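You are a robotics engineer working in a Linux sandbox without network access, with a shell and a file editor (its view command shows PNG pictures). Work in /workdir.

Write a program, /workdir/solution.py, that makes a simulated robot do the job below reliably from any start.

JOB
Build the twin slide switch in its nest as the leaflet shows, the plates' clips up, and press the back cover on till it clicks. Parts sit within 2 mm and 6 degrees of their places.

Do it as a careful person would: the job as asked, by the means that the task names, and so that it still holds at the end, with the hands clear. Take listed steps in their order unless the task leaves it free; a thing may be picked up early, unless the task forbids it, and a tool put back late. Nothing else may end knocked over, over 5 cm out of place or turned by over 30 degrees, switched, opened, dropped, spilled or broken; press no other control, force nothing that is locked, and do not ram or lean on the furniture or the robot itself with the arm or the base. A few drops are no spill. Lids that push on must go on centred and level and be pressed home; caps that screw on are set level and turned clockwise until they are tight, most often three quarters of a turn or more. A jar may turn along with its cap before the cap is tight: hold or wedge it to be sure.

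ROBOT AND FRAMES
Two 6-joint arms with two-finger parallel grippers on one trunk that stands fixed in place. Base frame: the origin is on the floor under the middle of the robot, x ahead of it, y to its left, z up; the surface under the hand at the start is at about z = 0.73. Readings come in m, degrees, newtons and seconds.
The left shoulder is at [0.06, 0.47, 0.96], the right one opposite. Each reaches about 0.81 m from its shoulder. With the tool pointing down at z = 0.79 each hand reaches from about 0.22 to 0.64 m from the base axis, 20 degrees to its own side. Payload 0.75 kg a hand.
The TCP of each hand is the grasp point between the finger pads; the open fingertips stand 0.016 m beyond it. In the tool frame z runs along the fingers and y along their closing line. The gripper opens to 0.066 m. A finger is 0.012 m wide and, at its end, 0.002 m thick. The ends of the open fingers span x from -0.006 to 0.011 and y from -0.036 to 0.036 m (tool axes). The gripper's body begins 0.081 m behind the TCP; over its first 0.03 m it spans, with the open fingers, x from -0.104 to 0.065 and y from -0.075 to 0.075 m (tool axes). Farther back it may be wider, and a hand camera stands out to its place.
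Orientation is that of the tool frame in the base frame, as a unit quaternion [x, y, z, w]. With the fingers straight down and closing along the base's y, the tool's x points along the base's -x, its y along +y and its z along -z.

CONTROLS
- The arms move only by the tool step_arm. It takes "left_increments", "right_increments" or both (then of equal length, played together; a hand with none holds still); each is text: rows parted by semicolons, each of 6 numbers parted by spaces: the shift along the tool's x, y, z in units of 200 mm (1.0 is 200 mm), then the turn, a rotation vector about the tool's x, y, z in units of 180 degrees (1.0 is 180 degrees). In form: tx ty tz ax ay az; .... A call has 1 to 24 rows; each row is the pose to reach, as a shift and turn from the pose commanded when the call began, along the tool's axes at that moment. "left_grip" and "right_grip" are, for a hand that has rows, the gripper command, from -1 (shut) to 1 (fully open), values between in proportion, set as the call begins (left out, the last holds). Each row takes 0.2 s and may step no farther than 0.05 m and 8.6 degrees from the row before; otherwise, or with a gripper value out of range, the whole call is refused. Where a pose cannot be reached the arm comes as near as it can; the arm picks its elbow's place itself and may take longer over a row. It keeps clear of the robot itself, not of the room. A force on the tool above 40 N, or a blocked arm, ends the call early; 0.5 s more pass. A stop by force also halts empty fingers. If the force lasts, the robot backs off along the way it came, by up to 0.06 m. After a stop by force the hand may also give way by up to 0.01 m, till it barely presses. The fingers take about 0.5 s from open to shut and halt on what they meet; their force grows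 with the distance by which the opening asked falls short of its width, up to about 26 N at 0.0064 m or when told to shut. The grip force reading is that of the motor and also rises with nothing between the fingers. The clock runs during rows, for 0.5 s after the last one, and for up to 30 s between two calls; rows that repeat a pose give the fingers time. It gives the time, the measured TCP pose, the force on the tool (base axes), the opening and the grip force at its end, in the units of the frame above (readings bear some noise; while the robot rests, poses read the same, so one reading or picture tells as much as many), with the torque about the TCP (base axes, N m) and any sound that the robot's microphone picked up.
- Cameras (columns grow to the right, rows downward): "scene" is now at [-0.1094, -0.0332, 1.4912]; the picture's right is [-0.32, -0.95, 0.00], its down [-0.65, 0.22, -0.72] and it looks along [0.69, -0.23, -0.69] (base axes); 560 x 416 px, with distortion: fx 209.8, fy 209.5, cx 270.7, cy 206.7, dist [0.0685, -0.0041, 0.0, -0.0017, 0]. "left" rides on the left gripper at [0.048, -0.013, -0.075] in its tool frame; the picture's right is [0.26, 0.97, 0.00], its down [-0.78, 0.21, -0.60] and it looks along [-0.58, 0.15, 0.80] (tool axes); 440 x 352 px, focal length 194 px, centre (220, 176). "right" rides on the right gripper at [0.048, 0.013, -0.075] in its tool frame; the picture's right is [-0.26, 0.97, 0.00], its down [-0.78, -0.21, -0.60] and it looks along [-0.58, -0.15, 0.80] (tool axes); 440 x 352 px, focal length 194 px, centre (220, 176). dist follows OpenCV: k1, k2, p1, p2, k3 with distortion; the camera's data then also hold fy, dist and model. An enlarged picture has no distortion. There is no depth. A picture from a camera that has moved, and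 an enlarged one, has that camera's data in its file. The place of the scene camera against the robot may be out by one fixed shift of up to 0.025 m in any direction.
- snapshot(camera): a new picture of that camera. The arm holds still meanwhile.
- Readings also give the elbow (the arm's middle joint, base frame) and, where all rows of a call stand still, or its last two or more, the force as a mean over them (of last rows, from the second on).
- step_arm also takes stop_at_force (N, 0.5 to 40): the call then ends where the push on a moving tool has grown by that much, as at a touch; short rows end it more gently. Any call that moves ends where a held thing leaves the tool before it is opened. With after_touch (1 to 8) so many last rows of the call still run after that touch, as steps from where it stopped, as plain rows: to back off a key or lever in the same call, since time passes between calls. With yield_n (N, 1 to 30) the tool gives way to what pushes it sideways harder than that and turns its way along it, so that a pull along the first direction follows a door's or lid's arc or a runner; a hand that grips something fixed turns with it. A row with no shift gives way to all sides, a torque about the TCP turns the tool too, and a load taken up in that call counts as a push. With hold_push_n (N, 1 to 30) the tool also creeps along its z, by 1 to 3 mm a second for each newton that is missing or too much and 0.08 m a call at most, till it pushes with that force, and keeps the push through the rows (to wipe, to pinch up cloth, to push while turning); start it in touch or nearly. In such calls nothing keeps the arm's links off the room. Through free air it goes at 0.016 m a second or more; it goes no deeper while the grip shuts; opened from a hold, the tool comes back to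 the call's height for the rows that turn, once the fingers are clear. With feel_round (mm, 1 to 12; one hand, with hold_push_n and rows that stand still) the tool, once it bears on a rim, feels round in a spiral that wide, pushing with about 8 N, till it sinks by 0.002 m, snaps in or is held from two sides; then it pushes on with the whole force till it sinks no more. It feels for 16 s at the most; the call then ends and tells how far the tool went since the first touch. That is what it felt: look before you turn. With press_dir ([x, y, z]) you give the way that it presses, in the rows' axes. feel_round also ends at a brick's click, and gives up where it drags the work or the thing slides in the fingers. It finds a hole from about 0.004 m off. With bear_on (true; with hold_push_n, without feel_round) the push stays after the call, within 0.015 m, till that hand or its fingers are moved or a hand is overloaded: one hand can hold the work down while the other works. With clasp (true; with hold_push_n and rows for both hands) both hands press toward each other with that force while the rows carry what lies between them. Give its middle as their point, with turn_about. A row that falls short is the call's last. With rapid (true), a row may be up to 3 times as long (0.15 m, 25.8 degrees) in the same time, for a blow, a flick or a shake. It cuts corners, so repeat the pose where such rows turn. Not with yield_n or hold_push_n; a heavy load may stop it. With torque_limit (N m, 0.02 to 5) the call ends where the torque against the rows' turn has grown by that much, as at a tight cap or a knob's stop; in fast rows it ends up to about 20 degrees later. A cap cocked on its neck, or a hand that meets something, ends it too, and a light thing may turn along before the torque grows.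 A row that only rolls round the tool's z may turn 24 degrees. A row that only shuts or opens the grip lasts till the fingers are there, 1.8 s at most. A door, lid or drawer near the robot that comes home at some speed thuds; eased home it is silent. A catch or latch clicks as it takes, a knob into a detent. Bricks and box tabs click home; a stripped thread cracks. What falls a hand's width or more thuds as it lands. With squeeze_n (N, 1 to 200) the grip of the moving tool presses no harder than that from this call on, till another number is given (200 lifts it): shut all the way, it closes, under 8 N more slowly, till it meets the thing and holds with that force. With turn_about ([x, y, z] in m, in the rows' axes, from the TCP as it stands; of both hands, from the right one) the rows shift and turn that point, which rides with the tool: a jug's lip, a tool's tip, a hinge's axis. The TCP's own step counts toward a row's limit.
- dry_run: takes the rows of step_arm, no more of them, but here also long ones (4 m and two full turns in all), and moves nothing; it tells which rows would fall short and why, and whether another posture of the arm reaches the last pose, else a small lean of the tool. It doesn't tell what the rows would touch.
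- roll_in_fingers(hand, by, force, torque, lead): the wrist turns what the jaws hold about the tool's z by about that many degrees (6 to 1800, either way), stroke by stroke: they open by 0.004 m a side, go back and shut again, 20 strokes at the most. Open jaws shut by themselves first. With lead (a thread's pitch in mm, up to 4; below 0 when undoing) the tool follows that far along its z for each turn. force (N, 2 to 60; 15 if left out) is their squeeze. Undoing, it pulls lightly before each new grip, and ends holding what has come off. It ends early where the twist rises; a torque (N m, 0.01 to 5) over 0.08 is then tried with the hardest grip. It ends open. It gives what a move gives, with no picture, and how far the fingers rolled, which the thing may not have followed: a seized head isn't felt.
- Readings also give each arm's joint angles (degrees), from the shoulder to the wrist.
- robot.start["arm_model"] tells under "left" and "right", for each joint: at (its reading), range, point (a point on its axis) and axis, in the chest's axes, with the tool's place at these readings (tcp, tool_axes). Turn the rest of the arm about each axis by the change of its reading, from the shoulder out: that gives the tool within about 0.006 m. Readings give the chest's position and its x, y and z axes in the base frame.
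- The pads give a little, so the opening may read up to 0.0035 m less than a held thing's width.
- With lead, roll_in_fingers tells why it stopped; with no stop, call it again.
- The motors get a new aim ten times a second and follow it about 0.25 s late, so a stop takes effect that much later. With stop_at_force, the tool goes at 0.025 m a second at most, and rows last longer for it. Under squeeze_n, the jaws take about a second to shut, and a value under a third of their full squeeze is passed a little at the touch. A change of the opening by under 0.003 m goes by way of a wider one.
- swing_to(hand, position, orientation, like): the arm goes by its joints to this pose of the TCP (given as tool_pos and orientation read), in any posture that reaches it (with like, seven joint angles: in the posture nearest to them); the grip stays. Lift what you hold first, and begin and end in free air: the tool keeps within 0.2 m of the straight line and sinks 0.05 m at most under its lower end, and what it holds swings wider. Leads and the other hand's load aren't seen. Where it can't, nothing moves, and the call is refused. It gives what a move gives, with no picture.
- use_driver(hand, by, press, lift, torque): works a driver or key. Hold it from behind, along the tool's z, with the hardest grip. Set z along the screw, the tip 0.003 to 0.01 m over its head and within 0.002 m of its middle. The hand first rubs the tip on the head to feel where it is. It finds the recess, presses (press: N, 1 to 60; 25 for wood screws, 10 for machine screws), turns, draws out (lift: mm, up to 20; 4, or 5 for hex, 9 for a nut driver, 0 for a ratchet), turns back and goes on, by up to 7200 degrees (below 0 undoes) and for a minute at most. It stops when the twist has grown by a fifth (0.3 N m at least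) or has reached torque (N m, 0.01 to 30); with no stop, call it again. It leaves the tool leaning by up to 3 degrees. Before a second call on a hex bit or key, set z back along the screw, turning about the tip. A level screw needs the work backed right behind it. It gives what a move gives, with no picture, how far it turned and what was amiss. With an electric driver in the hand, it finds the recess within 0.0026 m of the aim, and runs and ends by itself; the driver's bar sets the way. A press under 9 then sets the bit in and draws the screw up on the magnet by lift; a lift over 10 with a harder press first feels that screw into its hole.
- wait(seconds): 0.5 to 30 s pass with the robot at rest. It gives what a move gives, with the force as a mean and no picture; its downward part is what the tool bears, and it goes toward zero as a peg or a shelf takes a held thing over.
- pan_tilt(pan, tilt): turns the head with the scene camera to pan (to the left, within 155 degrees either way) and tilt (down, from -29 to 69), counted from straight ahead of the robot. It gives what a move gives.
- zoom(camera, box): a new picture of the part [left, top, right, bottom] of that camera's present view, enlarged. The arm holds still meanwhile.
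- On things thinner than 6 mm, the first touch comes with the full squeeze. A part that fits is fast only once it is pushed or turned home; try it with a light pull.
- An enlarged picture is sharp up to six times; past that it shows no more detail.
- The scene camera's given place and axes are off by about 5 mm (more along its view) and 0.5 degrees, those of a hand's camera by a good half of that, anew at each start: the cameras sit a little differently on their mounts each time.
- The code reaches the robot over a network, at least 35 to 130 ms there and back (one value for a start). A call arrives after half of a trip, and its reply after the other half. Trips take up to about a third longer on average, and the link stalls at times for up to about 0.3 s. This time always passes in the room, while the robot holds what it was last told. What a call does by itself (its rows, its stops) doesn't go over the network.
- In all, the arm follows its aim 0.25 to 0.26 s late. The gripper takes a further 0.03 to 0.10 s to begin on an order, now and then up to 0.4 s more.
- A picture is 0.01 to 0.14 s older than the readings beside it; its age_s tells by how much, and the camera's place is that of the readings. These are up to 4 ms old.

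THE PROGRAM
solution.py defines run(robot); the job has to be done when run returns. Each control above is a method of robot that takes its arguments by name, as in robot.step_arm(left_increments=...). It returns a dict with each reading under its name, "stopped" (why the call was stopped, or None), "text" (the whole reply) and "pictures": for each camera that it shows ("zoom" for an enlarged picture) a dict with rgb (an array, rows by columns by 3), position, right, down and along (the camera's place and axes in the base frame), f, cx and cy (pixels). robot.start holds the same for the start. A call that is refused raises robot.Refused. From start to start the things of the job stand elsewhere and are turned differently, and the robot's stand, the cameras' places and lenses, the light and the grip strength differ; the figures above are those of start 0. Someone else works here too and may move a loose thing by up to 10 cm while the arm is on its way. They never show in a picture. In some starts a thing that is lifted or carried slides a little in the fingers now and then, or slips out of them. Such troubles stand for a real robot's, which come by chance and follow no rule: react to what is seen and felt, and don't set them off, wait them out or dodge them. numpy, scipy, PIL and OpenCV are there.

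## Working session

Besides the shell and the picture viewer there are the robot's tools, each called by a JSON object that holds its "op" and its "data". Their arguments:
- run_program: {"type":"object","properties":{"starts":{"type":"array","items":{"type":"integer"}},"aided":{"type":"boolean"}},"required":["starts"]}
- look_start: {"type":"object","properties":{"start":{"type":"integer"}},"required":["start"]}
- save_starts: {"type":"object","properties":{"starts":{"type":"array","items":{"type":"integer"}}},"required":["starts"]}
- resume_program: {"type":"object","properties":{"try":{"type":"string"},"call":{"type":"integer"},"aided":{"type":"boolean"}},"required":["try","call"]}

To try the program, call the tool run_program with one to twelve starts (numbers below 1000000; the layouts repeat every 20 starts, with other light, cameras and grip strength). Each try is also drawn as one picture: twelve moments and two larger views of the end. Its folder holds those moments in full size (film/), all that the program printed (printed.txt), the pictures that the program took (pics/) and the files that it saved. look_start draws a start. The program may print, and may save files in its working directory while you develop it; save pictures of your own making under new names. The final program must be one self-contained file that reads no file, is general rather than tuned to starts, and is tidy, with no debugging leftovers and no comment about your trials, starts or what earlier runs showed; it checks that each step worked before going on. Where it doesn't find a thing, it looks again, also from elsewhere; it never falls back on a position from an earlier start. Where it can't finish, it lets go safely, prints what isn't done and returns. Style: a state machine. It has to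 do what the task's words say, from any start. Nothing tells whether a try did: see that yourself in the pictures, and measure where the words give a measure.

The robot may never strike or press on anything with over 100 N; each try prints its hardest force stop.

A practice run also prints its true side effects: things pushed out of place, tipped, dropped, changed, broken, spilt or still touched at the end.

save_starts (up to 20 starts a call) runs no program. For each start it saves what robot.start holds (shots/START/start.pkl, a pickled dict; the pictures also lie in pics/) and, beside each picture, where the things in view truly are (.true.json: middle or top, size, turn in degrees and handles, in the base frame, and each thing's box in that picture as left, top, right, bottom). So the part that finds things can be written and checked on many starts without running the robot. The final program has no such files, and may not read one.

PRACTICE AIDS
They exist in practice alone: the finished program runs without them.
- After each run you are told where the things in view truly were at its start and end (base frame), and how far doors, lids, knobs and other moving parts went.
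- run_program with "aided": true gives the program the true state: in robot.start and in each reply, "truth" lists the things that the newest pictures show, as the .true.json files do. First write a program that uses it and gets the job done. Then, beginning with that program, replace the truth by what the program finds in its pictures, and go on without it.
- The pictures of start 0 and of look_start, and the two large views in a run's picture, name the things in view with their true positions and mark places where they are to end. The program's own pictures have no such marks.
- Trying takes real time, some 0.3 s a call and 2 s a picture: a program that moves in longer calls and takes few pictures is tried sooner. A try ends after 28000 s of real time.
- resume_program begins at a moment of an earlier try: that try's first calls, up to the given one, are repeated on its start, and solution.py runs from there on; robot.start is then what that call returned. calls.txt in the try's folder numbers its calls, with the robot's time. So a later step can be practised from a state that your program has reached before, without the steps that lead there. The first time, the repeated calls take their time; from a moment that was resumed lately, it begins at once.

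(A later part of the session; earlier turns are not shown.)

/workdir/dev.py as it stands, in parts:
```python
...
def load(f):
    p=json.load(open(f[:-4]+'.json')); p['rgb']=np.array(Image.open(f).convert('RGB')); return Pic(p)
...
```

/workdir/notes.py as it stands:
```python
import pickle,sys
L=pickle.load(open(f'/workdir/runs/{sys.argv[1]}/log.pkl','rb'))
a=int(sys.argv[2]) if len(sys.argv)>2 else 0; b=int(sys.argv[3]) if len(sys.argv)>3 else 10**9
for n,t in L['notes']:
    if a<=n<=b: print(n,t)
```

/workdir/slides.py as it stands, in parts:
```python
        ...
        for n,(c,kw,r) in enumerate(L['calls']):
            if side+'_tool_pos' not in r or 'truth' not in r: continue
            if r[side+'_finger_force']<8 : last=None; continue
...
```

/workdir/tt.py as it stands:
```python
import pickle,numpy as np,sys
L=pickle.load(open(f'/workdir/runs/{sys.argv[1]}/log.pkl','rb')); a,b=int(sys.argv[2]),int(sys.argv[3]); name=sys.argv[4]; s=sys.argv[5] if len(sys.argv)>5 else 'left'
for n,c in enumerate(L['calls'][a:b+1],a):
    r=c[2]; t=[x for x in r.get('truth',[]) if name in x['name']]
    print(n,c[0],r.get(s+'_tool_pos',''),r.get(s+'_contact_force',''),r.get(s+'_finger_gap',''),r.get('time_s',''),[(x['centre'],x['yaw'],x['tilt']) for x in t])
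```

```bash
cd /workdir && python3 notes.py 026_start1 71 86 | cut -c1-200; python3 tt.py 026_start1 75 85 red left | cut -c1-160; python3 notes.py 026_start6 0 700 | grep -B3 -A3 STOPPED | head -30; python3 - <<'P'
import pickle
L=pickle.load(open('runs/026_start6/log.pkl','rb'))
for n,(c,kw,r) in enumerate(L['calls']):
    if r.get('stopped') or 'stops so far' in r and L['calls'][n-1][2].get('stops so far')!=r['stops so far'] and 'time_s' in L['calls'][n-1][2]: print(n,c,r.get('stopped'),r.get('stops so far'),r.get('left_contact_force'),r.get('right_contact_force'))
P
```

```text
71   fixture nest q 0.72 seen 0.96 far 0.70 [-0.13 -0.18 -0.32] spread [1.05 1.07 0.98 0.61 0.43 0.51]
71   learn left [ 0.56  0.17 -0.02  0.17 -0.05  0.05] chi 0 sd [0.71 0.71 0.67 0.85 0.51 0.44]
71     bias [-0.17  0.17 -0.41  1.34 -0.07  1.35] [ 7.57 -3.18  0.2 ]
71     near 0.69 far 0.69 apart 0.11 [-0.03 -0.04 -0.09 -0.59  0.6  -0.02]
71   SEATED frame q 0.69 [-0.31 -0.5  -0.09  0.03  0.04  0.09]
71 CHOOSE t=123
71   part red slider pick cost 26.4 left lean 20 (on part 60) width 17 open 29 q [-39.  67.  38.  -1.  56.  -3.]
71 APPROACH t=123
75   located q 0.87 (flat 0.36 slanted 0.87) [576.   62.2 742.9] yaw -34 tilt 41 spread [1.17 0.67 0.57]
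75   pick cost 26.4 left lean 20 (on part 60) width 17 open 29 q [-39.  66.  39.  -0.  56.  -8.]
75 GRIP t=133
78     near 0.79 far 0.82 apart 0.24 [ 1.21 -0.56 -1.34 -0.36  0.32 -0.29]
78   low look q 0.79 [ 1.16  0.66 -0.17  0.07  0.03  0.37]
80   lower_to miss [-0.08  0.38  0.4  -0.06 -0.01  0.06] q [-39.  66.  38.   0.  56.  -8.] travel [ 0.25  2.78 -1.6  -0.98 -0.71  0.6 ]
82   gap 15.5 of 16.8
82 LIFT t=142
85     near 0.52 far 0.66 apart 1.82 [ 0.35  0.28 -1.29  0.71  6.22 -4.71]
85   in hand q 0.66 moved [-1.22  0.5  -1.74  0.98  6.   -4.8 ] gap 15.5
85 CARRY t=146
85 TROUBLE there is no place for the red slider as it is held
85 RECOVER t=146
86 CARRY t=149
86 TROUBLE there is no place for the red slider as it is held
86 RECOVER t=149
75 zoom     [([0.563, 0.062, 0.742], 144.0, 40)]
76 step_arm [0.5702, 0.0627, 0.7766] [13.0, -10.8, -1.2] 0.0289 137.3 [([0.563, 0.062, 0.742], 144.0, 40)]
77 wait [0.5703, 0.0628, 0.7767] [12.1, -9.0, -1.5] 0.0289 138.3 [([0.563, 0.062, 0.742], 144.0, 40)]
78 zoom     [([0.563, 0.062, 0.742], 144.0, 40)]
79 swing_to [0.571, 0.0629, 0.7817] [23.6, -19.5, -5.5] 0.0289 139.7 [([0.563, 0.062, 0.742], 144.0, 40)]
80 swing_to [0.5723, 0.0628, 0.7601] [-14.4, 10.5, 3.4] 0.0289 140.6 [([0.563, 0.062, 0.742], 144.0, 40)]
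81 swing_to [0.5731, 0.0629, 0.7609] [-15.5, 12.8, -0.7] 0.0289 141.4 [([0.563, 0.062, 0.742], 144.0, 40)]
82 step_arm [0.5721, 0.0637, 0.7571] [9.8, -7.9, 0.9] 0.0155 142.4 [([0.564, 0.063, 0.743], 144.0, 40)]
83 step_arm [0.5716, 0.0637, 0.8118] [-2.3, 2.9, -1.0] 0.0155 145.3 [([0.564, 0.063, 0.798], 144.0, 41)]
84 wait [0.5718, 0.0636, 0.8121] [-3.4, 2.9, -2.1] 0.0155 146.4 [([0.564, 0.063, 0.798], 144.0, 40)]
85 zoom     [([0.564, 0.063, 0.798], 144.0, 40)]
460 swing_to stopped (left hand): the force on the tool passed its limit at 40 N (the readings are from after the stop); the commanded pose is now the measured one 1, the hardest at 40 N [18.3, -15.5, 0.5] [-0.5, -0.1, -0.3]
465 swing_to stopped (left hand): the force on the tool passed its limit at 40 N (the readings are from after the stop); the commanded pose is now the measured one 2, the hardest at 40 N [5.4, -4.9, 2.3] [1.0, 0.5, 0.4]
466 swing_to stopped (left hand): the force on the tool passed its limit at 40 N (the readings are from after the stop); the commanded pose is now the measured one 3, the hardest at 40 N [-15.3, 12.4, -0.4] [-0.6, 0.1, 0.3]
476 swing_to stopped (left hand): the force on the tool passed its limit at 40 N (the readings are from after the stop); the commanded pose is now the measured one 4, the hardest at 40 N [18.0, -14.9, 0.8] [0.9, 0.1, -0.3]
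480 swing_to stopped (left hand): the force on the tool passed its limit at 40 N (the readings are from after the stop); the commanded pose is now the measured one 5, the hardest at 40 N [-8.3, 7.1, 1.1] [-0.7, 0.5, -1.0]
```

```bash
cd /workdir && sed -i "s/if side+'_tool_pos' not in r or 'truth' not in r: continue/if side+'_tool_pos' not in r or 'truth' not in r or (c!='wait' and r[side+'_finger_force']>8 and r[side+'_finger_gap']>0.003): continue/" slides.py && python3 slides.py 023 025 026 | cut -c1-420; W=560 C=3 python3 big.py 026_start1 75 78 85
```

```text
023_start10 96 align green slid [-1.5  1.2 -1.9] tilt 1>1; 154 align staked swi [-1.6 -0.2  2.1] tilt 0>2; 211 align staked swi [-1.  -1.7  1.7] tilt 0>8; 256 align terminal b [ 3.3 -3.3 -2.9] tilt 2>5; 289 align terminal b [ 2.2  0.9 -0.8] tilt 1>2
023_start14 51 align slide swit [-5.5  4.2 -3. ] tilt 0>1; 81 align red slider [ 6.1  5.9 -1.3] tilt 0>7; 111 align green slid [ 3.7  3.1 -0.3] tilt 0>4; 193 align staked swi [ 7.2 -4.   2. ] tilt 1>4; 256 align staked swi [ 7.7 -4.1  0.4] tilt 1>4; 289 align terminal b [ 1.9 -3.4  1.7] tilt 1>2; 400 align terminal b [ 7.5 -3.4  0.6] tilt 1>6; 489 align back cover [ 1.8  1.9 -0.2] tilt 1>0; 540 align back cover [ 6.8
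023_start3 60 align slide swit [-3. -1. -2.] tilt 0>5; 65 align slide swit [-2.1 -1.   3.6] tilt 5>2; 176 align red slider [3.9 3.7 4.3] tilt 180>175; 261 align green slid [ 1.6 -4.9  1.5] tilt 0>17; 360 align staked swi [-1.1  2.1 -0.5] tilt 0>4; 457 align staked swi [2.8 4.7 3.9] tilt 1>8
025_start10 142 align back cover [-1.3  1.   1.9] tilt 0>0; 115 set_down back cover [ 4.1 -1.2 -0.5] tilt 0>1
025_start14 54 align slide swit [-4.5  4.7 -0.9] tilt 1>5; 134 set_down slide swit [ 6.5 -3.2  0.9] tilt 4>3; 159 align slide swit [-6.9  3.1 -1.3] tilt 0>0; 221 align back cover [-0.8 -2.7 -5.8] tilt 1>1
025_start3 53 set_down slide swit [-0.1 -1.   6.2] tilt 0>1; 81 align slide swit [-4.2 -2.4  0.4] tilt 1>3; 114 align back cover [ 2.5 -1.1 -0.8] tilt 0>0; 347 set_down back cover [0.  2.6 0.4] tilt 1>1
025_start8 116 align back cover [-0.1  2.1  1.3] tilt 0>1
026_start0 56 align slide swit [-4.3  5.9 -3.9] tilt 0>1; 89 align red slider [ 7.6 -1.7  4. ] tilt 0>1; 94 align red slider [-0.9  0.6  2.9] tilt 1>0; 124 set_down green slid [ 6.9  1.9 -0.7] tilt 90>87; 150 set_down green slid [-6.1  5.5 -3.1] tilt 90>2; 177 align green slid [ 7.3 -6.3  4.2] tilt 0>0; 241 align staked swi [ 1.1  5.1 -1.8] tilt 1>1; 306 align staked swi [ 0.3  3.9 -2.8] tilt 0>1; 342 align terminal 
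026_start1 54 align slide swit [2.  2.7 0.1] tilt 0>1
026_start13 67 align slide swit [ 4.1 -2.6  1. ] tilt 0>0; 103 set_down red slider [-8.3  2.4  6.3] tilt 0>1; 130 align red slider [-4.5  4.  -0.6] tilt 0>0; 165 set_down green slid [-5.5 13.4 -2.9] tilt 78>1; 192 align green slid [-4.5  1.   2.5] tilt 0>0; 321 align staked swi [-3.7  1.9 -1.1] tilt 0>0; 450 align back cover [-5.4 -1.7 -1.6] tilt 0>0; 422 set_down back cover [-1.8 -0.2 -3.3] tilt 0>1
026_start14 80 align slide swit [-5.5  4.1 -1. ] tilt 1>1; 116 align red slider [ 5.7  5.1 -3.1] tilt 0>0; 182 align green slid [ 3.3  2.6 -0.8] tilt 0>1; 397 set_down staked swi [ 0.6 -4.1  2.2] tilt 8>8; 425 set_down staked swi [-2.7  0.6  0.6] tilt 0>2
026_start15 53 align slide swit [ 2.2 14.8 -4.9] tilt 1>1; 86 align red slider [13.  -1.9  1. ] tilt 0>1; 119 align green slid [5.7 1.4 1.1] tilt 0>0; 184 align staked swi [ 2.   5.9 -2.8] tilt 0>0; 250 align staked swi [ 6.4 -8.2  0.8] tilt 1>0; 371 align staked swi [-1.5 -2.3 -3.1] tilt 8>28; 382 align staked swi [-3.4 -2.2 -0.4] tilt 28>29; 387 align staked swi [4.  2.  0.4] tilt 29>31; 393 set_down staked swi [-1
026_start3 153 align green slid [2.1 1.9 0.4] tilt 1>2; 81 align slide swit [-2.6 -2.2 -3.7] tilt 0>1; 318 align staked swi [-2.2  0.8  2.5] tilt 0>1; 384 align staked swi [-0.7 -0.3  2.9] tilt 13>13; 413 set_down staked swi [ 1.6 -5.2 -0.4] tilt 0>0
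026_start6 110 align slide swit [-2.7 -1.3  2.7] tilt 0>0; 179 align green slid [-0.6  2.9  1.8] tilt 0>0; 242 align staked swi [2.6 3.4 1.1] tilt 0>1; 378 align terminal b [ 0.5  2.6 -0.1] tilt 0>1; 483 set_down terminal b [ 0.6 -2.5 -1.3] tilt 4>7; 215 set_down staked swi [ 0.7 -2.  -1.4] tilt 0>0; 280 set_down staked swi [8.3 6.8 5.7] tilt 44>4; 414 set_down terminal b [-2.3  2.4  3.1] tilt 0>1
026_start9 120 set_down green slid [-2.5 -2.3 -1.1] tilt 1>1; 210 align staked swi [-3.   0.5  1.4] tilt 1>2; 278 align staked swi [ 2.4 -1.8  1.3] tilt 0>1; 182 set_down staked swi [-3.4 -4.7 -0.5] tilt 1>2; 251 set_down staked swi [-5.1 -1.  -1.7] tilt 0>2; 353 align terminal b [-1.2 -2.7 -2.6] tilt 0>1
```

View /tmp/m.png

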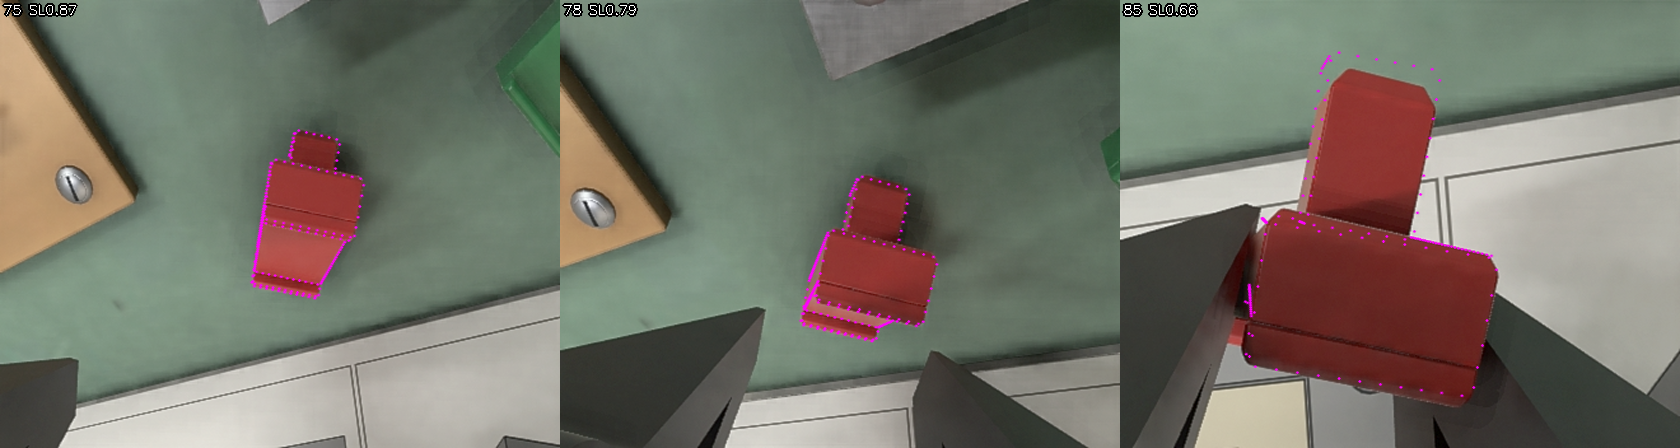

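```bash
cd /workdir && wc -l src/* && cat build.sh && cat src/p1*
```

```text
   57 src/devhook.py
   33 src/devjob.py
   80 src/p1_base.py
  122 src/p2_shapes.py
  259 src/p3_vision.py
  260 src/p4_arm.py
  332 src/p5_plan.py
  408 src/p6_job.py
 1551 total
#!/bin/bash
# ./build.sh final | dev [EXTRA] | test FILE | resume RUN CALL [EXTRA [STATE]]
cd /workdir
case $1 in
 final) cat src/p[1-9]*.py | grep -v '#DBG$' > solution.py;;
 dev) cat src/p[1-9]*.py $2 src/devhook.py src/devjob.py > solution.py;;
 test) cat src/p[1-9]*.py $2 src/devhook.py src/devjob.py > solution.py;;
 resume) python3 - $2 $3 $5 > /tmp/resume.py <<'P'
import pickle,sys,base64,json
from PIL import Image
L=pickle.load(open(f'runs/{sys.argv[1]}/log.pkl','rb'))
n,name,blob=[s for s in L['states'] if s[0]==int(sys.argv[2])][0]
V=L.get('views')
print('\nRESUME =',repr((sys.argv[3] if len(sys.argv)>3 else name,base64.b64encode(blob).decode(),V)))
print('resuming',name,file=sys.stderr)
P
  cat src/p[1-9]*.py $4 /tmp/resume.py src/devhook.py src/devjob.py > solution.py;;
esac
python3 -m py_compile solution.py && wc solution.py
"""Builds the twin slide switch in its nest: frame, sliders, plates, terminal blocks, cover.

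The scene camera maps the bench. The hand cameras measure every part, its place in the fingers
and its seat by fitting edge models. A state machine (class Job) picks, seats and checks the parts.
"""
from collections import namedtuple
from itertools import product
from operator import attrgetter

import cv2
import numpy as np
from scipy.spatial.transform import Rotation

MM = 1e-3
DEG = np.pi / 180
BENCH = 0.73
X, Y, Z = np.eye(3)
UNITS = np.repeat([MM, DEG], 3)


# ---------------------------------------------------------------- poses (4 x 4 matrices)

def shift(x, y=None, z=None):
    T = np.eye(4)
    T[:3, 3] = x if y is None else (x, y, z)
    return T


def above(pose, height):
    return shift(height * Z) @ pose


def turn(vector, about=(0, 0, 0)):
    """The rotation by a rotation vector about a point."""
    T = np.eye(4)
    T[:3, :3] = cv2.Rodrigues(np.asarray(vector, float))[0]
    T[:3, 3] = about - T[:3, :3] @ about
    return T


def inverse(T):
    U = np.eye(4)
    U[:3, :3] = T[:3, :3].T
    U[:3, 3] = -T[:3, 3] @ T[:3, :3]
    return U


def apply(T, points):
    return np.asarray(points, float) @ T[:3, :3].T + T[:3, 3]


def rotvec(T):
    return Rotation.from_matrix(T[:3, :3]).as_rotvec()


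def norm(v):
    return np.linalg.norm(v, axis=-1)


def angle(A, B):
    return np.arccos(np.clip((np.sum(A[:3, :3] * B[:3, :3]) - 1) / 2, -1, 1))


def difference(A, B):
    """The shift and the rotation vector that lead from B to A."""
    return np.r_[A[:3, 3] - B[:3, 3], rotvec(A @ inverse(B))]


def blend(A, B, share):
    """The pose that lies the given share of the way from A to B."""
    T = A @ turn(share * rotvec(inverse(A) @ B))
    T[:3, 3] += share * (B[:3, 3] - A[:3, 3])
    return T


def ramp(value, middle, width):
    return np.clip((value - middle) / width + 0.5, 0, 1)


HALF_TURN = turn(np.pi * Z)
```

```bash
cd /workdir && cat src/p2* 
```

```text
# ---------------------------------------------------------------- shapes of the things

class Shape:
    """A union of boxes (x0, x1, y0, y1, z0, z1, edge radius; mm) with points along its edges."""

    def __init__(self, boxes, spacing=1.5):
        boxes = np.array(boxes, float) * MM
        self.low, self.high = boxes[:, 0:6:2], boxes[:, 1:6:2]
        self.centre = (self.low.min(0) + self.high.max(0)) / 2
        self.radius = norm(self.high.max(0) - self.centre)
        self.corners = np.array([list(product(*zip(a, b))) for a, b in zip(self.low, self.high)])
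        rows = []
        for low, high, radius in zip(self.low, self.high, boxes[:, 6]):
            for k, i, j in product(range(3), (-1, 1), (-1, 1)):
                along, u, v = np.roll(np.eye(3), -k, 0) * [[1], [i], [j]]
                count = int((high - low)[k] / (spacing * MM))
                for t in (np.arange(count) + 0.5) / max(count, 1) if count > 1 else ():
                    point = (low + high) / 2 + (high - low) / 2 * (u + v + along * (2 * t - 1))
                    rows.append(np.r_[point, along, u, v, radius])
        rows = np.array(rows)
        point, u, v = rows[:, 0:3], rows[:, 6:9], rows[:, 9:12]
        across, beside_u, beside_v = (self.distance(point + 0.06 * MM * d) < 0 for d in (u + v, u - v, v - u))
        convex = ~(across | beside_u | beside_v)
        keep = convex | (across.astype(int) + beside_u + beside_v == 2)
        outward = np.where((across & beside_u)[:, None], -u, u) + np.where((across & beside_v)[:, None], -v, v)
        self.point, self.along, self.u, self.v = point[keep], rows[keep, 3:6], u[keep], v[keep]
        self.outward, self.convex, self.rounding = outward[keep], convex[keep], (rows[:, 12] * convex)[keep]

    def distance(self, points):
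        """How far points lie outside the shape; negative inside."""
        gap = np.maximum(self.low - points[:, None], points[:, None] - self.high)
        return (norm(np.maximum(gap, 0)) + np.minimum(gap.max(2), 0)).min(1)

    def hides(self, points, eye, grow=0.0):
        """Which of the points the shape hides from an eye."""
        ray = (eye - points + 1e-12)[:, None]
        a, b = (self.low - grow - points[:, None]) / ray, (self.high + grow - points[:, None]) / ray
        enter, leave = np.minimum(a, b).max(2), np.maximum(a, b).min(2)
        return ((leave > np.maximum(enter, 0)) & (enter < 1)).any(1)

    def edges(self, eye, every=1):
        """Points of the edges that an eye sees, their directions (the outside lies to the same hand of all)
        and how well they tend to show."""
        k = np.arange(0, len(self.point), every)
        k = k[~self.hides(self.point[k] + 0.05 * MM * self.outward[k], eye)]
        u, v, rounding = self.u[k], self.v[k], self.rounding[k]
        a, b = (np.sum((eye - self.point[k]) * side, 1) for side in (u, v))
        outline = (a * b < 0) & self.convex[k]
        normal = np.where(outline[:, None], u * np.abs(b)[:, None] + v * np.abs(a)[:, None], u + v)
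        points = self.point[k] + rounding[:, None] * (normal / norm(normal)[:, None] - u - v)
        along = self.along[k] * np.sign(np.sum(np.cross(self.along[k], eye - points) * self.outward[k], 1) + 1e-12)[:, None]
        return points, along, np.where(outline, 1.0, np.where(rounding > 0, 0.15, 0.5))


class Fingers(Shape):
    """The two wedge fingers in the tool frame, at a given opening."""
    TIP = np.array([3.1, 0, 16]) * MM
    HALF_WIDTH = 4.9 * MM

    def __init__(self, gap, length=40 * MM):
        def section(side, back):
            x0, x1 = -1.8 * MM - 0.367 * back, 8 * MM + 0.198 * back
            y0, y1 = side * (gap / 2 + 0.10 * back), side * (gap / 2 + 1.5 * MM + 0.45 * back)
            return np.array([(x, y, self.TIP[2] - back) for x, y in ((x0, y0), (x1, y0), (x1, y1), (x0, y1))])

        self.centre, self.faces, rows = self.TIP, [], []
        self.corners = np.array([np.r_[section(side, 0), section(side, 70 * MM)] for side in (-1, 1)])
        for side in (-1, 1):
            tip, root = section(side, 0), section(side, length)
            normals = side * np.cross(root - tip, np.roll(tip, -1, 0) - tip)
            normals = np.r_[normals / norm(normals)[:, None], [Z]]
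            self.faces.append((normals, np.sum(normals * tip[[0, 1, 2, 3, 0]], 1)))
            for k in range(4):
                for end, other, count in ((root[k], normals[k - 1], 24), (tip[(k + 1) % 4], Z, 2 if k % 2 else 8)):
                    way = end - tip[k]
                    rows += [np.r_[tip[k] + way * (n + 0.5) / count, way / norm(way), normals[k], other]
                             for n in range(count)]
        self.point, self.along, self.u, self.v = np.split(np.array(rows), 4, axis=1)
        self.outward, self.rounding = self.u + self.v, np.full(len(rows), 1e-6)
        self.convex = self.rounding > 0

    def hides(self, points, eye, grow=0.0):
        hidden = np.zeros(len(points), bool)
        for normals, offsets in self.faces:
            slope = (eye - points) @ normals.T + 1e-12
            t = (offsets + grow - points @ normals.T) / slope
            hidden |= np.where(slope > 0, t, 1).min(1) > np.where(slope < 0, t, 0).max(1)
        return hidden


def slab(x, y, z0, z1, radius=0.0, at=(0, 0)):
    return [(at[0] - x, at[0] + x, at[1] - y, at[1] + y, z0, z1, radius)]


def holed(x, y, z0, z1, hole_x, hole_y, hole_at):
    """A slab with rectangular holes in a row along y."""
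    limits = [-y] + [c + side * hole_y for c in hole_at for side in (-1, 1)] + [y]
    return ([(-x, -hole_x, -y, y, z0, z1, 0), (hole_x, x, -y, y, z0, z1, 0)]
            + [(-hole_x, hole_x, a, b, z0, z1, 0) for a, b in zip(limits[::2], limits[1::2])])


def frame_boxes():
    boxes = holed(29.3, 31.7, 0, 3.65, 9, 5.35, (-18.05, 18.05))
    for side in (-1, 1):
        boxes += slab(1.4, 29.3, 3.65, 20.6, 0.8, (25.6 * side, 0))
        for y in (-28.1, -7.95, 7.95, 28.1):
            boxes += slab(5.95, 1.2, 3.65, 20.6, 0.8, (18.25 * side, y))
    return boxes


NEST = Shape(slab(50.05, 42.2, 0, 3.3) + holed(50.05, 42.2, 3.3, 15.8, 15.3, 26.15, (0,))
             + holed(50.05, 42.2, 15.8, 18.8, 30.3, 32.45, (0,)), 2.0)
RACK = Shape(slab(32, 54.3, 0, 6) + slab(16.9, 4.3, 6, 14, 0, (0, -24)) + slab(16.9, 4.3, 6, 14, 0, (0, 24)), 2.0)
HOLDER = Shape(holed(32.4, 55.8, 0, 16.85, 6, 6, (-24, 24)), 2.0)
FRAME = Shape(frame_boxes(), 2.0)
SLIDER = Shape(slab(4.9, 4.7, 0, 14, 0.6) + slab(21, 8.4, 14, 21.3, 0.5)
               + slab(1, 8.4, 21.3, 24.3, 0.8, (-20, 0)) + slab(1, 8.4, 21.3, 24.3, 0.8, (20, 0)))
PLATE = Shape(slab(18.6, 8.45, 0, 4.8, 0.8), 1.0)
TERMINAL = Shape(slab(23.4, 8.4, 0, 8.4, 0.2) + sum((slab(2.35, 0.65, 8.4, 18, 0.2, (x, 0)) for x in (-12, 0, 12)), []))
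COVER = Shape(holed(29.3, 31.7, 22.5, 25, 16.6, 2.8, (-18.1, 18.1)) + holed(29.3, 31.7, 0, 22.5, 27.3, 29.6, (0,)), 2.0)
```

```bash
cd /workdir && cat src/p3* 
```

```text
# ---------------------------------------------------------------- seeing

# A pose, how well the picture bears it out, the share of its edges in view, and the pose's covariance.
Sighting = namedtuple('Sighting', 'pose quality seen doubt', defaults=(0.0, 0.0, np.eye(6)))
QUALITY = attrgetter('quality')


class Picture:
    """An undistorted picture and the pose of its camera."""

    def __init__(self, data):
        self.rgb = np.asarray(data['rgb'])[..., :3].astype(np.float32)
        self.size = np.array(self.rgb.shape[1::-1])
        self.focal, self.middle = data['f'], np.array([data['cx'], data['cy']]) - 0.5
        self.pose = shift(data['position'])
        axes = np.array([data['right'], data['down'], data['along']]).T
        self.pose[:3, :3] = Rotation.from_matrix(axes).as_matrix()
        self.smooth = cv2.GaussianBlur(self.rgb, (0, 0), 0.8)
        self.maps = None

    @property
    def eye(self):
        return self.pose[:3, 3]

    def pixels(self, points):
        local = apply(inverse(self.pose), points)
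        return self.middle + self.focal * local[..., :2] / np.maximum(local[..., 2:], 0.005)

    def scale(self, point):
        """The size of a pixel at a point."""
        return (point - self.eye) @ self.pose[:3, 2] / self.focal

    def rays(self, pixels):
        flat = (pixels - self.middle) / self.focal
        return np.concatenate([flat, np.ones_like(flat[..., :1])], -1) @ self.pose[:3, :3].T

    def ground(self, pixels, height):
        rays = self.rays(pixels)
        return self.eye + rays * (height - self.eye[2]) / rays[..., 2:]

    def shows(self, pixels, border=3):
        return np.all((pixels > border) & (pixels < self.size - 1 - border), -1)

    def silhouette(self, things, grow=0):
        """A mask of the (shape, pose) pairs, grown by some pixels."""
        mask = np.zeros(self.rgb.shape[:2], np.uint8)
        for shape, pose in things:
            for corners in self.pixels(apply(pose, shape.corners)):
                hull = cv2.convexHull(np.round(corners * 8).astype(np.int32))
                cv2.fillConvexPoly(mask, hull, 1, shift=3)
        return cv2.dilate(mask, np.ones((2 * int(grow) + 1,) * 2, np.uint8)) > 0

    def colour(self, name):
        """How much each pixel has the named colour, judged against the green mat around it."""
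        if self.maps is None:
            logs = np.log(self.smooth + 8)
            tone = np.dstack([logs.mean(2), logs[..., 0] - logs[..., 1], logs[..., 2] - logs[..., 1]])
            greenish = (tone[..., 1] < -0.07) & (tone[..., 1] > -0.36) & (tone[..., 2] < -0.03)
            usual = np.median(tone[greenish], 0) if greenish.mean() > 0.02 else np.array([4.8, -0.17, -0.16])
            weight = (norm((tone - usual) * [0.12, 1, 1]) < 0.08).astype(np.float32)[..., None]
            sums = cv2.resize(np.dstack([tone * weight, weight]), None, fx=1 / 8, fy=1 / 8, interpolation=cv2.INTER_AREA)
            sums = cv2.resize(cv2.GaussianBlur(sums, (0, 0), 5), tuple(self.size))
            light, a, b = np.moveaxis(tone - (sums[..., :3] + 0.02 * usual) / (sums[..., 3:] + 0.02), 2, 0)
            strength, hue = np.hypot(a - 0.16, b - 0.14), np.arctan2(b - 0.14, a - 0.16) / DEG
            greyness = 0.78 * a + 0.62 * b
            grey = ramp(greyness, 0.09, 0.08) * ramp(-strength, -0.22, 0.1)
            warm = ramp(strength, 0.2, 0.12) * ramp(hue, -85, 20) * ramp(-hue, -30, 20)
            maps = {'green': ramp(-greyness, 0.13, 0.1),
                    'red': warm * ramp(hue, -19, 10),
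                    'brown': warm * ramp(-hue, 17, 10),
                    'dark': np.maximum(grey * ramp(-light, 0, 0.4), ramp(-light, 1.1, 0.4)),
                    'pale': grey * ramp(light, -0.6, 0.4),
                    'mat': ramp(-np.hypot(a, b), -0.11, 0.08) * ramp(light, -1.1, 0.3)}
            self.maps = {key: value.astype(np.float32) for key, value in maps.items()}
        return self.maps[name]


def zoom(robot, camera, pose, points):
    """An enlarged picture of the points, by a camera that has about this pose."""
    view = robot.start['pictures'][camera]
    size = np.array(np.shape(view['rgb'])[1::-1])
    local = apply(inverse(pose), np.reshape(points, (-1, 3)))
    flat = local[:, :2] / np.maximum(local[:, 2:], 0.02)
    pixels = np.clip(view['f'] * flat + (view['cx'], view['cy']), 0, size)
    half = np.clip(np.max(np.ptp(pixels, axis=0) / size), 1 / 6, 1) * size / 2
    middle = np.clip((pixels.min(0) + pixels.max(0)) / 2, half, size - half)
    box = np.round(np.r_[middle - half, middle + half]).astype(int).tolist()
    return Picture(robot.zoom(camera=camera, box=box)['pictures']['zoom'])


def cube(centre, half):
    return centre + half * np.array(list(product((-1, 1), repeat=3)))


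def sample(image, pixels):
    pixels = pixels.astype(np.float32)
    return cv2.remap(image, pixels[..., 0], pixels[..., 1], cv2.INTER_LINEAR, borderMode=cv2.BORDER_REPLICATE)


def edges_in_view(picture, shape, pose, others, every=1):
    """The shape's edge points that the picture shows, and their share of those that it could show."""
    points, along, weight = shape.edges(apply(inverse(pose), picture.eye), every)
    world = apply(pose, points)
    keep = picture.shows(picture.pixels(world))
    for other, other_pose in others:
        back = inverse(other_pose)
        grow = 0.6 * MM if isinstance(other, Fingers) else 0.3 * MM
        keep &= ~other.hides(apply(back, world), apply(back, picture.eye), grow)
    return points[keep], along[keep], weight[keep], weight[keep].sum() / max(weight.sum(), 1e-9)


def edge_normals(picture, pose, points, along):
    pixels = picture.pixels(apply(pose, points))
    tangent = picture.pixels(apply(pose, points + 0.1 * MM * along)) - pixels
    return pixels, tangent[:, ::-1] * [-1, 1] / (norm(tangent)[:, None] + 1e-12)


def nearest_edges(picture, pixels, normals, reach, colour, outline):
    """For each pixel, the distance along its normal to a picture edge and that edge's contrast.
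    The normals point outward, and on the outline an edge where the thing's colour ends is preferred."""
    steps = np.arange(-np.ceil(reach) - 1, np.ceil(reach) + 1.5, 0.5)
    lines = pixels[:, None] + normals[:, None] * steps[:, None]
    tangent = (normals[:, ::-1] * [1, -1])[:, None]
    profile = sum(sample(picture.smooth, lines + side * tangent) for side in (-2, 0, 2)) / 3
    slope = norm(profile[:, 2:] - profile[:, :-2]) / np.sqrt(profile[:, 1:-1].mean(2) / 100 + 0.1)
    peaks = (slope[:, 1:-1] >= slope[:, 2:]) & (slope[:, 1:-1] > slope[:, :-2])
    inner, outer = (sample(picture.colour(colour), lines[:, 2:-2] + side * normals[:, None]) for side in (-2, 2))
    liking = np.exp(1.5 * outline[:, None] * (inner - outer) - (steps[2:-2] / reach) ** 2)
    best = np.argmax(np.sqrt(slope[:, 1:-1]) * peaks * liking, 1)
    row = np.arange(len(pixels))
    a, b, c = (slope[row, best + k] for k in range(3))
    return steps[best + 2] + np.clip(0.25 * (a - c) / np.minimum(a - 2 * b + c, -1e-6), -1, 1), b * peaks[row, best]


def fit(picture, shape, colour, pose, spread, others=(), reach=2.5, prior=None, axes=np.eye(3)):
    """Draws a pose onto the picture's edges within reach (mm). The spread says how far the pose
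    may lie from the prior: along the axes in mm, then about them in degrees."""
    prior = pose if prior is None else prior
    stiffness = 1 / (np.array(spread) * UNITS) ** 2
    scale = picture.scale(apply(pose, shape.centre))
    wide, tight = max(reach * MM / scale, 2.5), max(0.5 * MM / scale, 1.5)
    for span in np.maximum(np.geomspace(wide, 0.7 * tight, 8), tight):
        points, along, weight, seen = edges_in_view(picture, shape, pose, others)
        if len(points) < 12:
            return Sighting(pose)
        pixels, normals = edge_normals(picture, pose, points, along)
        miss, contrast = nearest_edges(picture, pixels, normals, span, colour, weight == 1)
        centre, world = apply(pose, shape.centre), apply(pose, points)
        push = np.c_[normals * picture.focal, -np.sum(normals * (pixels - picture.middle), 1)]
        push = push @ picture.pose[:3, :3].T / (picture.scale(world) * picture.focal)[:, None]
        rates = np.c_[push @ axes, np.cross(world - centre, push) @ axes]
        astray = np.r_[(centre - apply(prior, shape.centre)) @ axes, rotvec(pose @ inverse(prior)) @ axes]
        trust = 0.25 * weight * np.minimum(contrast / 12, 1) / (1 + (0.35 * MM / scale) ** 2)
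        step = np.zeros(6)
        for width in (0.7, 0.4, 0.3):
            w = trust / (1 + ((miss - rates @ step) / (width * span)) ** 2) ** 2
            evidence = rates.T @ (rates * w[:, None])
            step = np.linalg.solve(evidence + np.diag(stiffness), rates.T @ (w * miss) - stiffness * astray)
        pose = shift(axes @ step[:3]) @ turn(axes @ step[3:], centre) @ pose
    found = ramp(contrast, 4, 4) * np.exp(-((miss - rates @ step) / (0.7 * tight)) ** 2)
    return Sighting(pose, np.sum(weight * found) / weight.sum(), seen, np.linalg.inv(evidence + np.eye(6)))


def measure(picture, shape, colour, pose, spread, others, axes=np.eye(3)):
    """Fits a thing close to the pose that it should have, or farther off if that matches clearly better."""
    centre = apply(pose, shape.centre)
    near = fit(picture, shape, colour, pose, spread, others, 2.0, axes=axes)
    starts = [near.pose] + [turn(12 * DEG * axis, centre) @ pose for axis in np.r_[axes.T[:2], -axes.T[:2]]]
    far = max((fit(picture, shape, colour, start, (4, 4, 4, 10, 10, 10), others, 3.5, pose) for start in starts), key=QUALITY)
    points, along, weight, _ = edges_in_view(picture, shape, near.pose, others)
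    pixels, normals = edge_normals(picture, near.pose, points, along)
    apart = np.sum((picture.pixels(apply(far.pose, points)) - pixels) * normals, 1) * picture.scale(centre)
    apart = np.sqrt(np.sum(weight * apart ** 2) / max(weight.sum(), 1))
    dbg('    near %.2f far %.2f apart %.2f' % (near.quality, far.quality, apart / MM), np.r_[(apply(far.pose, shape.centre) - apply(near.pose, shape.centre)) @ axes, rotvec(far.pose @ inverse(near.pose)) @ axes] / UNITS)  #DBG
    return far if far.quality > near.quality + 0.12 and apart > 0.65 * MM else near


def colour_match(picture, shape, pose, colour, others):
    """How much more of the colour lies inside the shape's outline than just outside it, on its worst sides."""
    centre = apply(pose, shape.centre)
    band = max(2.5 * MM / picture.scale(centre), 2)
    inside = picture.silhouette([(shape, pose)])
    depth, distance = (cv2.distanceTransform(mask.astype(np.uint8), cv2.DIST_L2, 3) for mask in (inside, ~inside))
    v, u = np.nonzero((depth + distance > 1) & (depth + distance <= 1 + band))
    keep = np.ones(len(u), bool)
    for other, other_pose in others if len(u) else ():
        if norm(apply(other_pose, other.centre) - centre) < 0.15:
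            back = inverse(other_pose)
            near = picture.eye + picture.rays(np.c_[u, v]) * picture.scale(centre) * picture.focal
            keep &= ~other.hides(apply(back, near), apply(back, picture.eye), 0.6 * MM)
    u, v = u[keep], v[keep]
    column, row = picture.pixels(centre)
    sector = (np.arctan2(v - row, u - column) // (np.pi / 4)) % 8
    amount, within = picture.colour(colour)[v, u], inside[v, u]
    contrasts = np.sort([amount[(sector == k) & within].mean() - amount[(sector == k) & ~within].mean()
                         for k in range(8) if min(np.sum((sector == k) & within), np.sum((sector == k) & ~within)) > 5])
    return (contrasts.mean() + contrasts[:2].mean()) / 2 if len(contrasts) > 2 else 0.0


def match_templates(picture, shape, colour, poses, radius, others):
    """Slides each pose across the picture by up to the radius; gives (score, pose) for its best place."""
    centre = apply(poses[0], shape.centre)
    cell = max(0.9 * MM, picture.scale(centre))
    shrink, span = picture.scale(centre) / cell, int(radius / cell) + 1
    half = span + int(1.6 * shape.radius / cell) + 12
    origin = picture.pixels(centre) * shrink - half
    grid = (np.dstack(np.mgrid[:2 * half + 1, :2 * half + 1][::-1]) + origin) / shrink
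    blocked = picture.silhouette([(other, pose) for other, pose in others
                                  if isinstance(other, Fingers) or apply(pose, other.centre)[2] > centre[2] + 25 * MM], 2 / shrink)
    free = picture.shows(grid, 1) & (sample(blocked.astype(np.float32), grid) < 0.5)
    patch = sample(cv2.GaussianBlur(picture.rgb, (0, 0), 0.7 / shrink), grid)
    dx, dy = (cv2.Sobel(np.sqrt(patch + 10), cv2.CV_32F, *order) / 8 for order in ((1, 0), (0, 1)))
    size = np.sqrt(np.sum(dx * dx + dy * dy, 2)) + 1e-6
    maps = []
    for heading in np.arange(12) * np.pi / 12:
        agree = (norm(dx * np.cos(heading) + dy * np.sin(heading)) / size) ** 8 * np.minimum(size / 0.4, 1)
        agree = cv2.dilate(np.where(free, agree, 0.3).astype(np.float32), np.ones((3, 3), np.uint8))
        maps.append(cv2.GaussianBlur(agree, (0, 0), 0.9))
    maps.append(np.where(free, sample(picture.colour(colour), grid), 0.35).astype(np.float32))
    windows = np.lib.stride_tricks.sliding_window_view(np.array(maps), (2 * span + 1,) * 2, (1, 2))
    probes = np.mgrid[-1:1:19j, -1:1:19j].reshape(2, -1).T * (shape.radius + 3 * MM) / picture.scale(centre)
    results = []
    for pose in poses:
        middle, back = apply(pose, shape.centre), inverse(pose)
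        eye = apply(back, picture.eye)
        points, along, weight = shape.edges(eye, 1 + len(shape.point) // 170)
        pixels, normals = edge_normals(picture, pose, points, along)
        layer = np.round(np.arctan2(normals[:, 1], normals[:, 0]) / np.pi * 12).astype(int) % 12
        spots = picture.pixels(middle) + probes
        far = apply(back, picture.eye + 3 * picture.rays(spots))
        inside = shape.hides(far, eye)
        ring = shape.hides(far, eye, 3.5 * MM) & ~inside
        pixels = np.r_[pixels, spots[inside], spots[ring]]
        layer = np.r_[layer, np.full(inside.sum() + ring.sum(), 12)]
        weight = np.r_[weight / weight.sum(), inside[inside] * 0.6 / inside.sum(), ring[ring] * -0.6 / ring.sum()]
        u, v = np.clip(np.round(pixels * shrink - origin).astype(int) - span, 0, 2 * (half - span)).T
        score = np.tensordot(weight.astype(np.float32), windows[layer, v, u], 1)
        best = np.array(np.unravel_index(score.argmax(), score.shape))[::-1] - span
        moved = picture.ground(picture.pixels(middle) + best / shrink, middle[2])
        results.append((score.max(), shift(moved - middle) @ pose))
    return results


def search(picture, shape, colour, poses, radius, spread, others=(), tries=5):
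    """The best sighting of a shape that lies within the radius of one of the poses."""
    results = sorted(match_templates(picture, shape, colour, poses, radius, others), key=lambda r: -r[0])
    best, tried = Sighting(poses[0]), []
    for score, pose in results:
        if len(tried) == tries or score < 0.7 * results[0][0]:
            break
        if any(angle(pose, old) < 12 * DEG and norm(pose[:3, 3] - old[:3, 3]) < 5 * MM for old in tried):
            continue
        tried.append(pose)
        found = fit(picture, shape, colour, pose, spread, others, 3.5)
        quality = 0.6 * found.quality + 0.4 * colour_match(picture, shape, found.pose, colour, others)
        best = max(best, found._replace(quality=quality * min(1, 0.3 + found.seen)), key=QUALITY)
    return best
```

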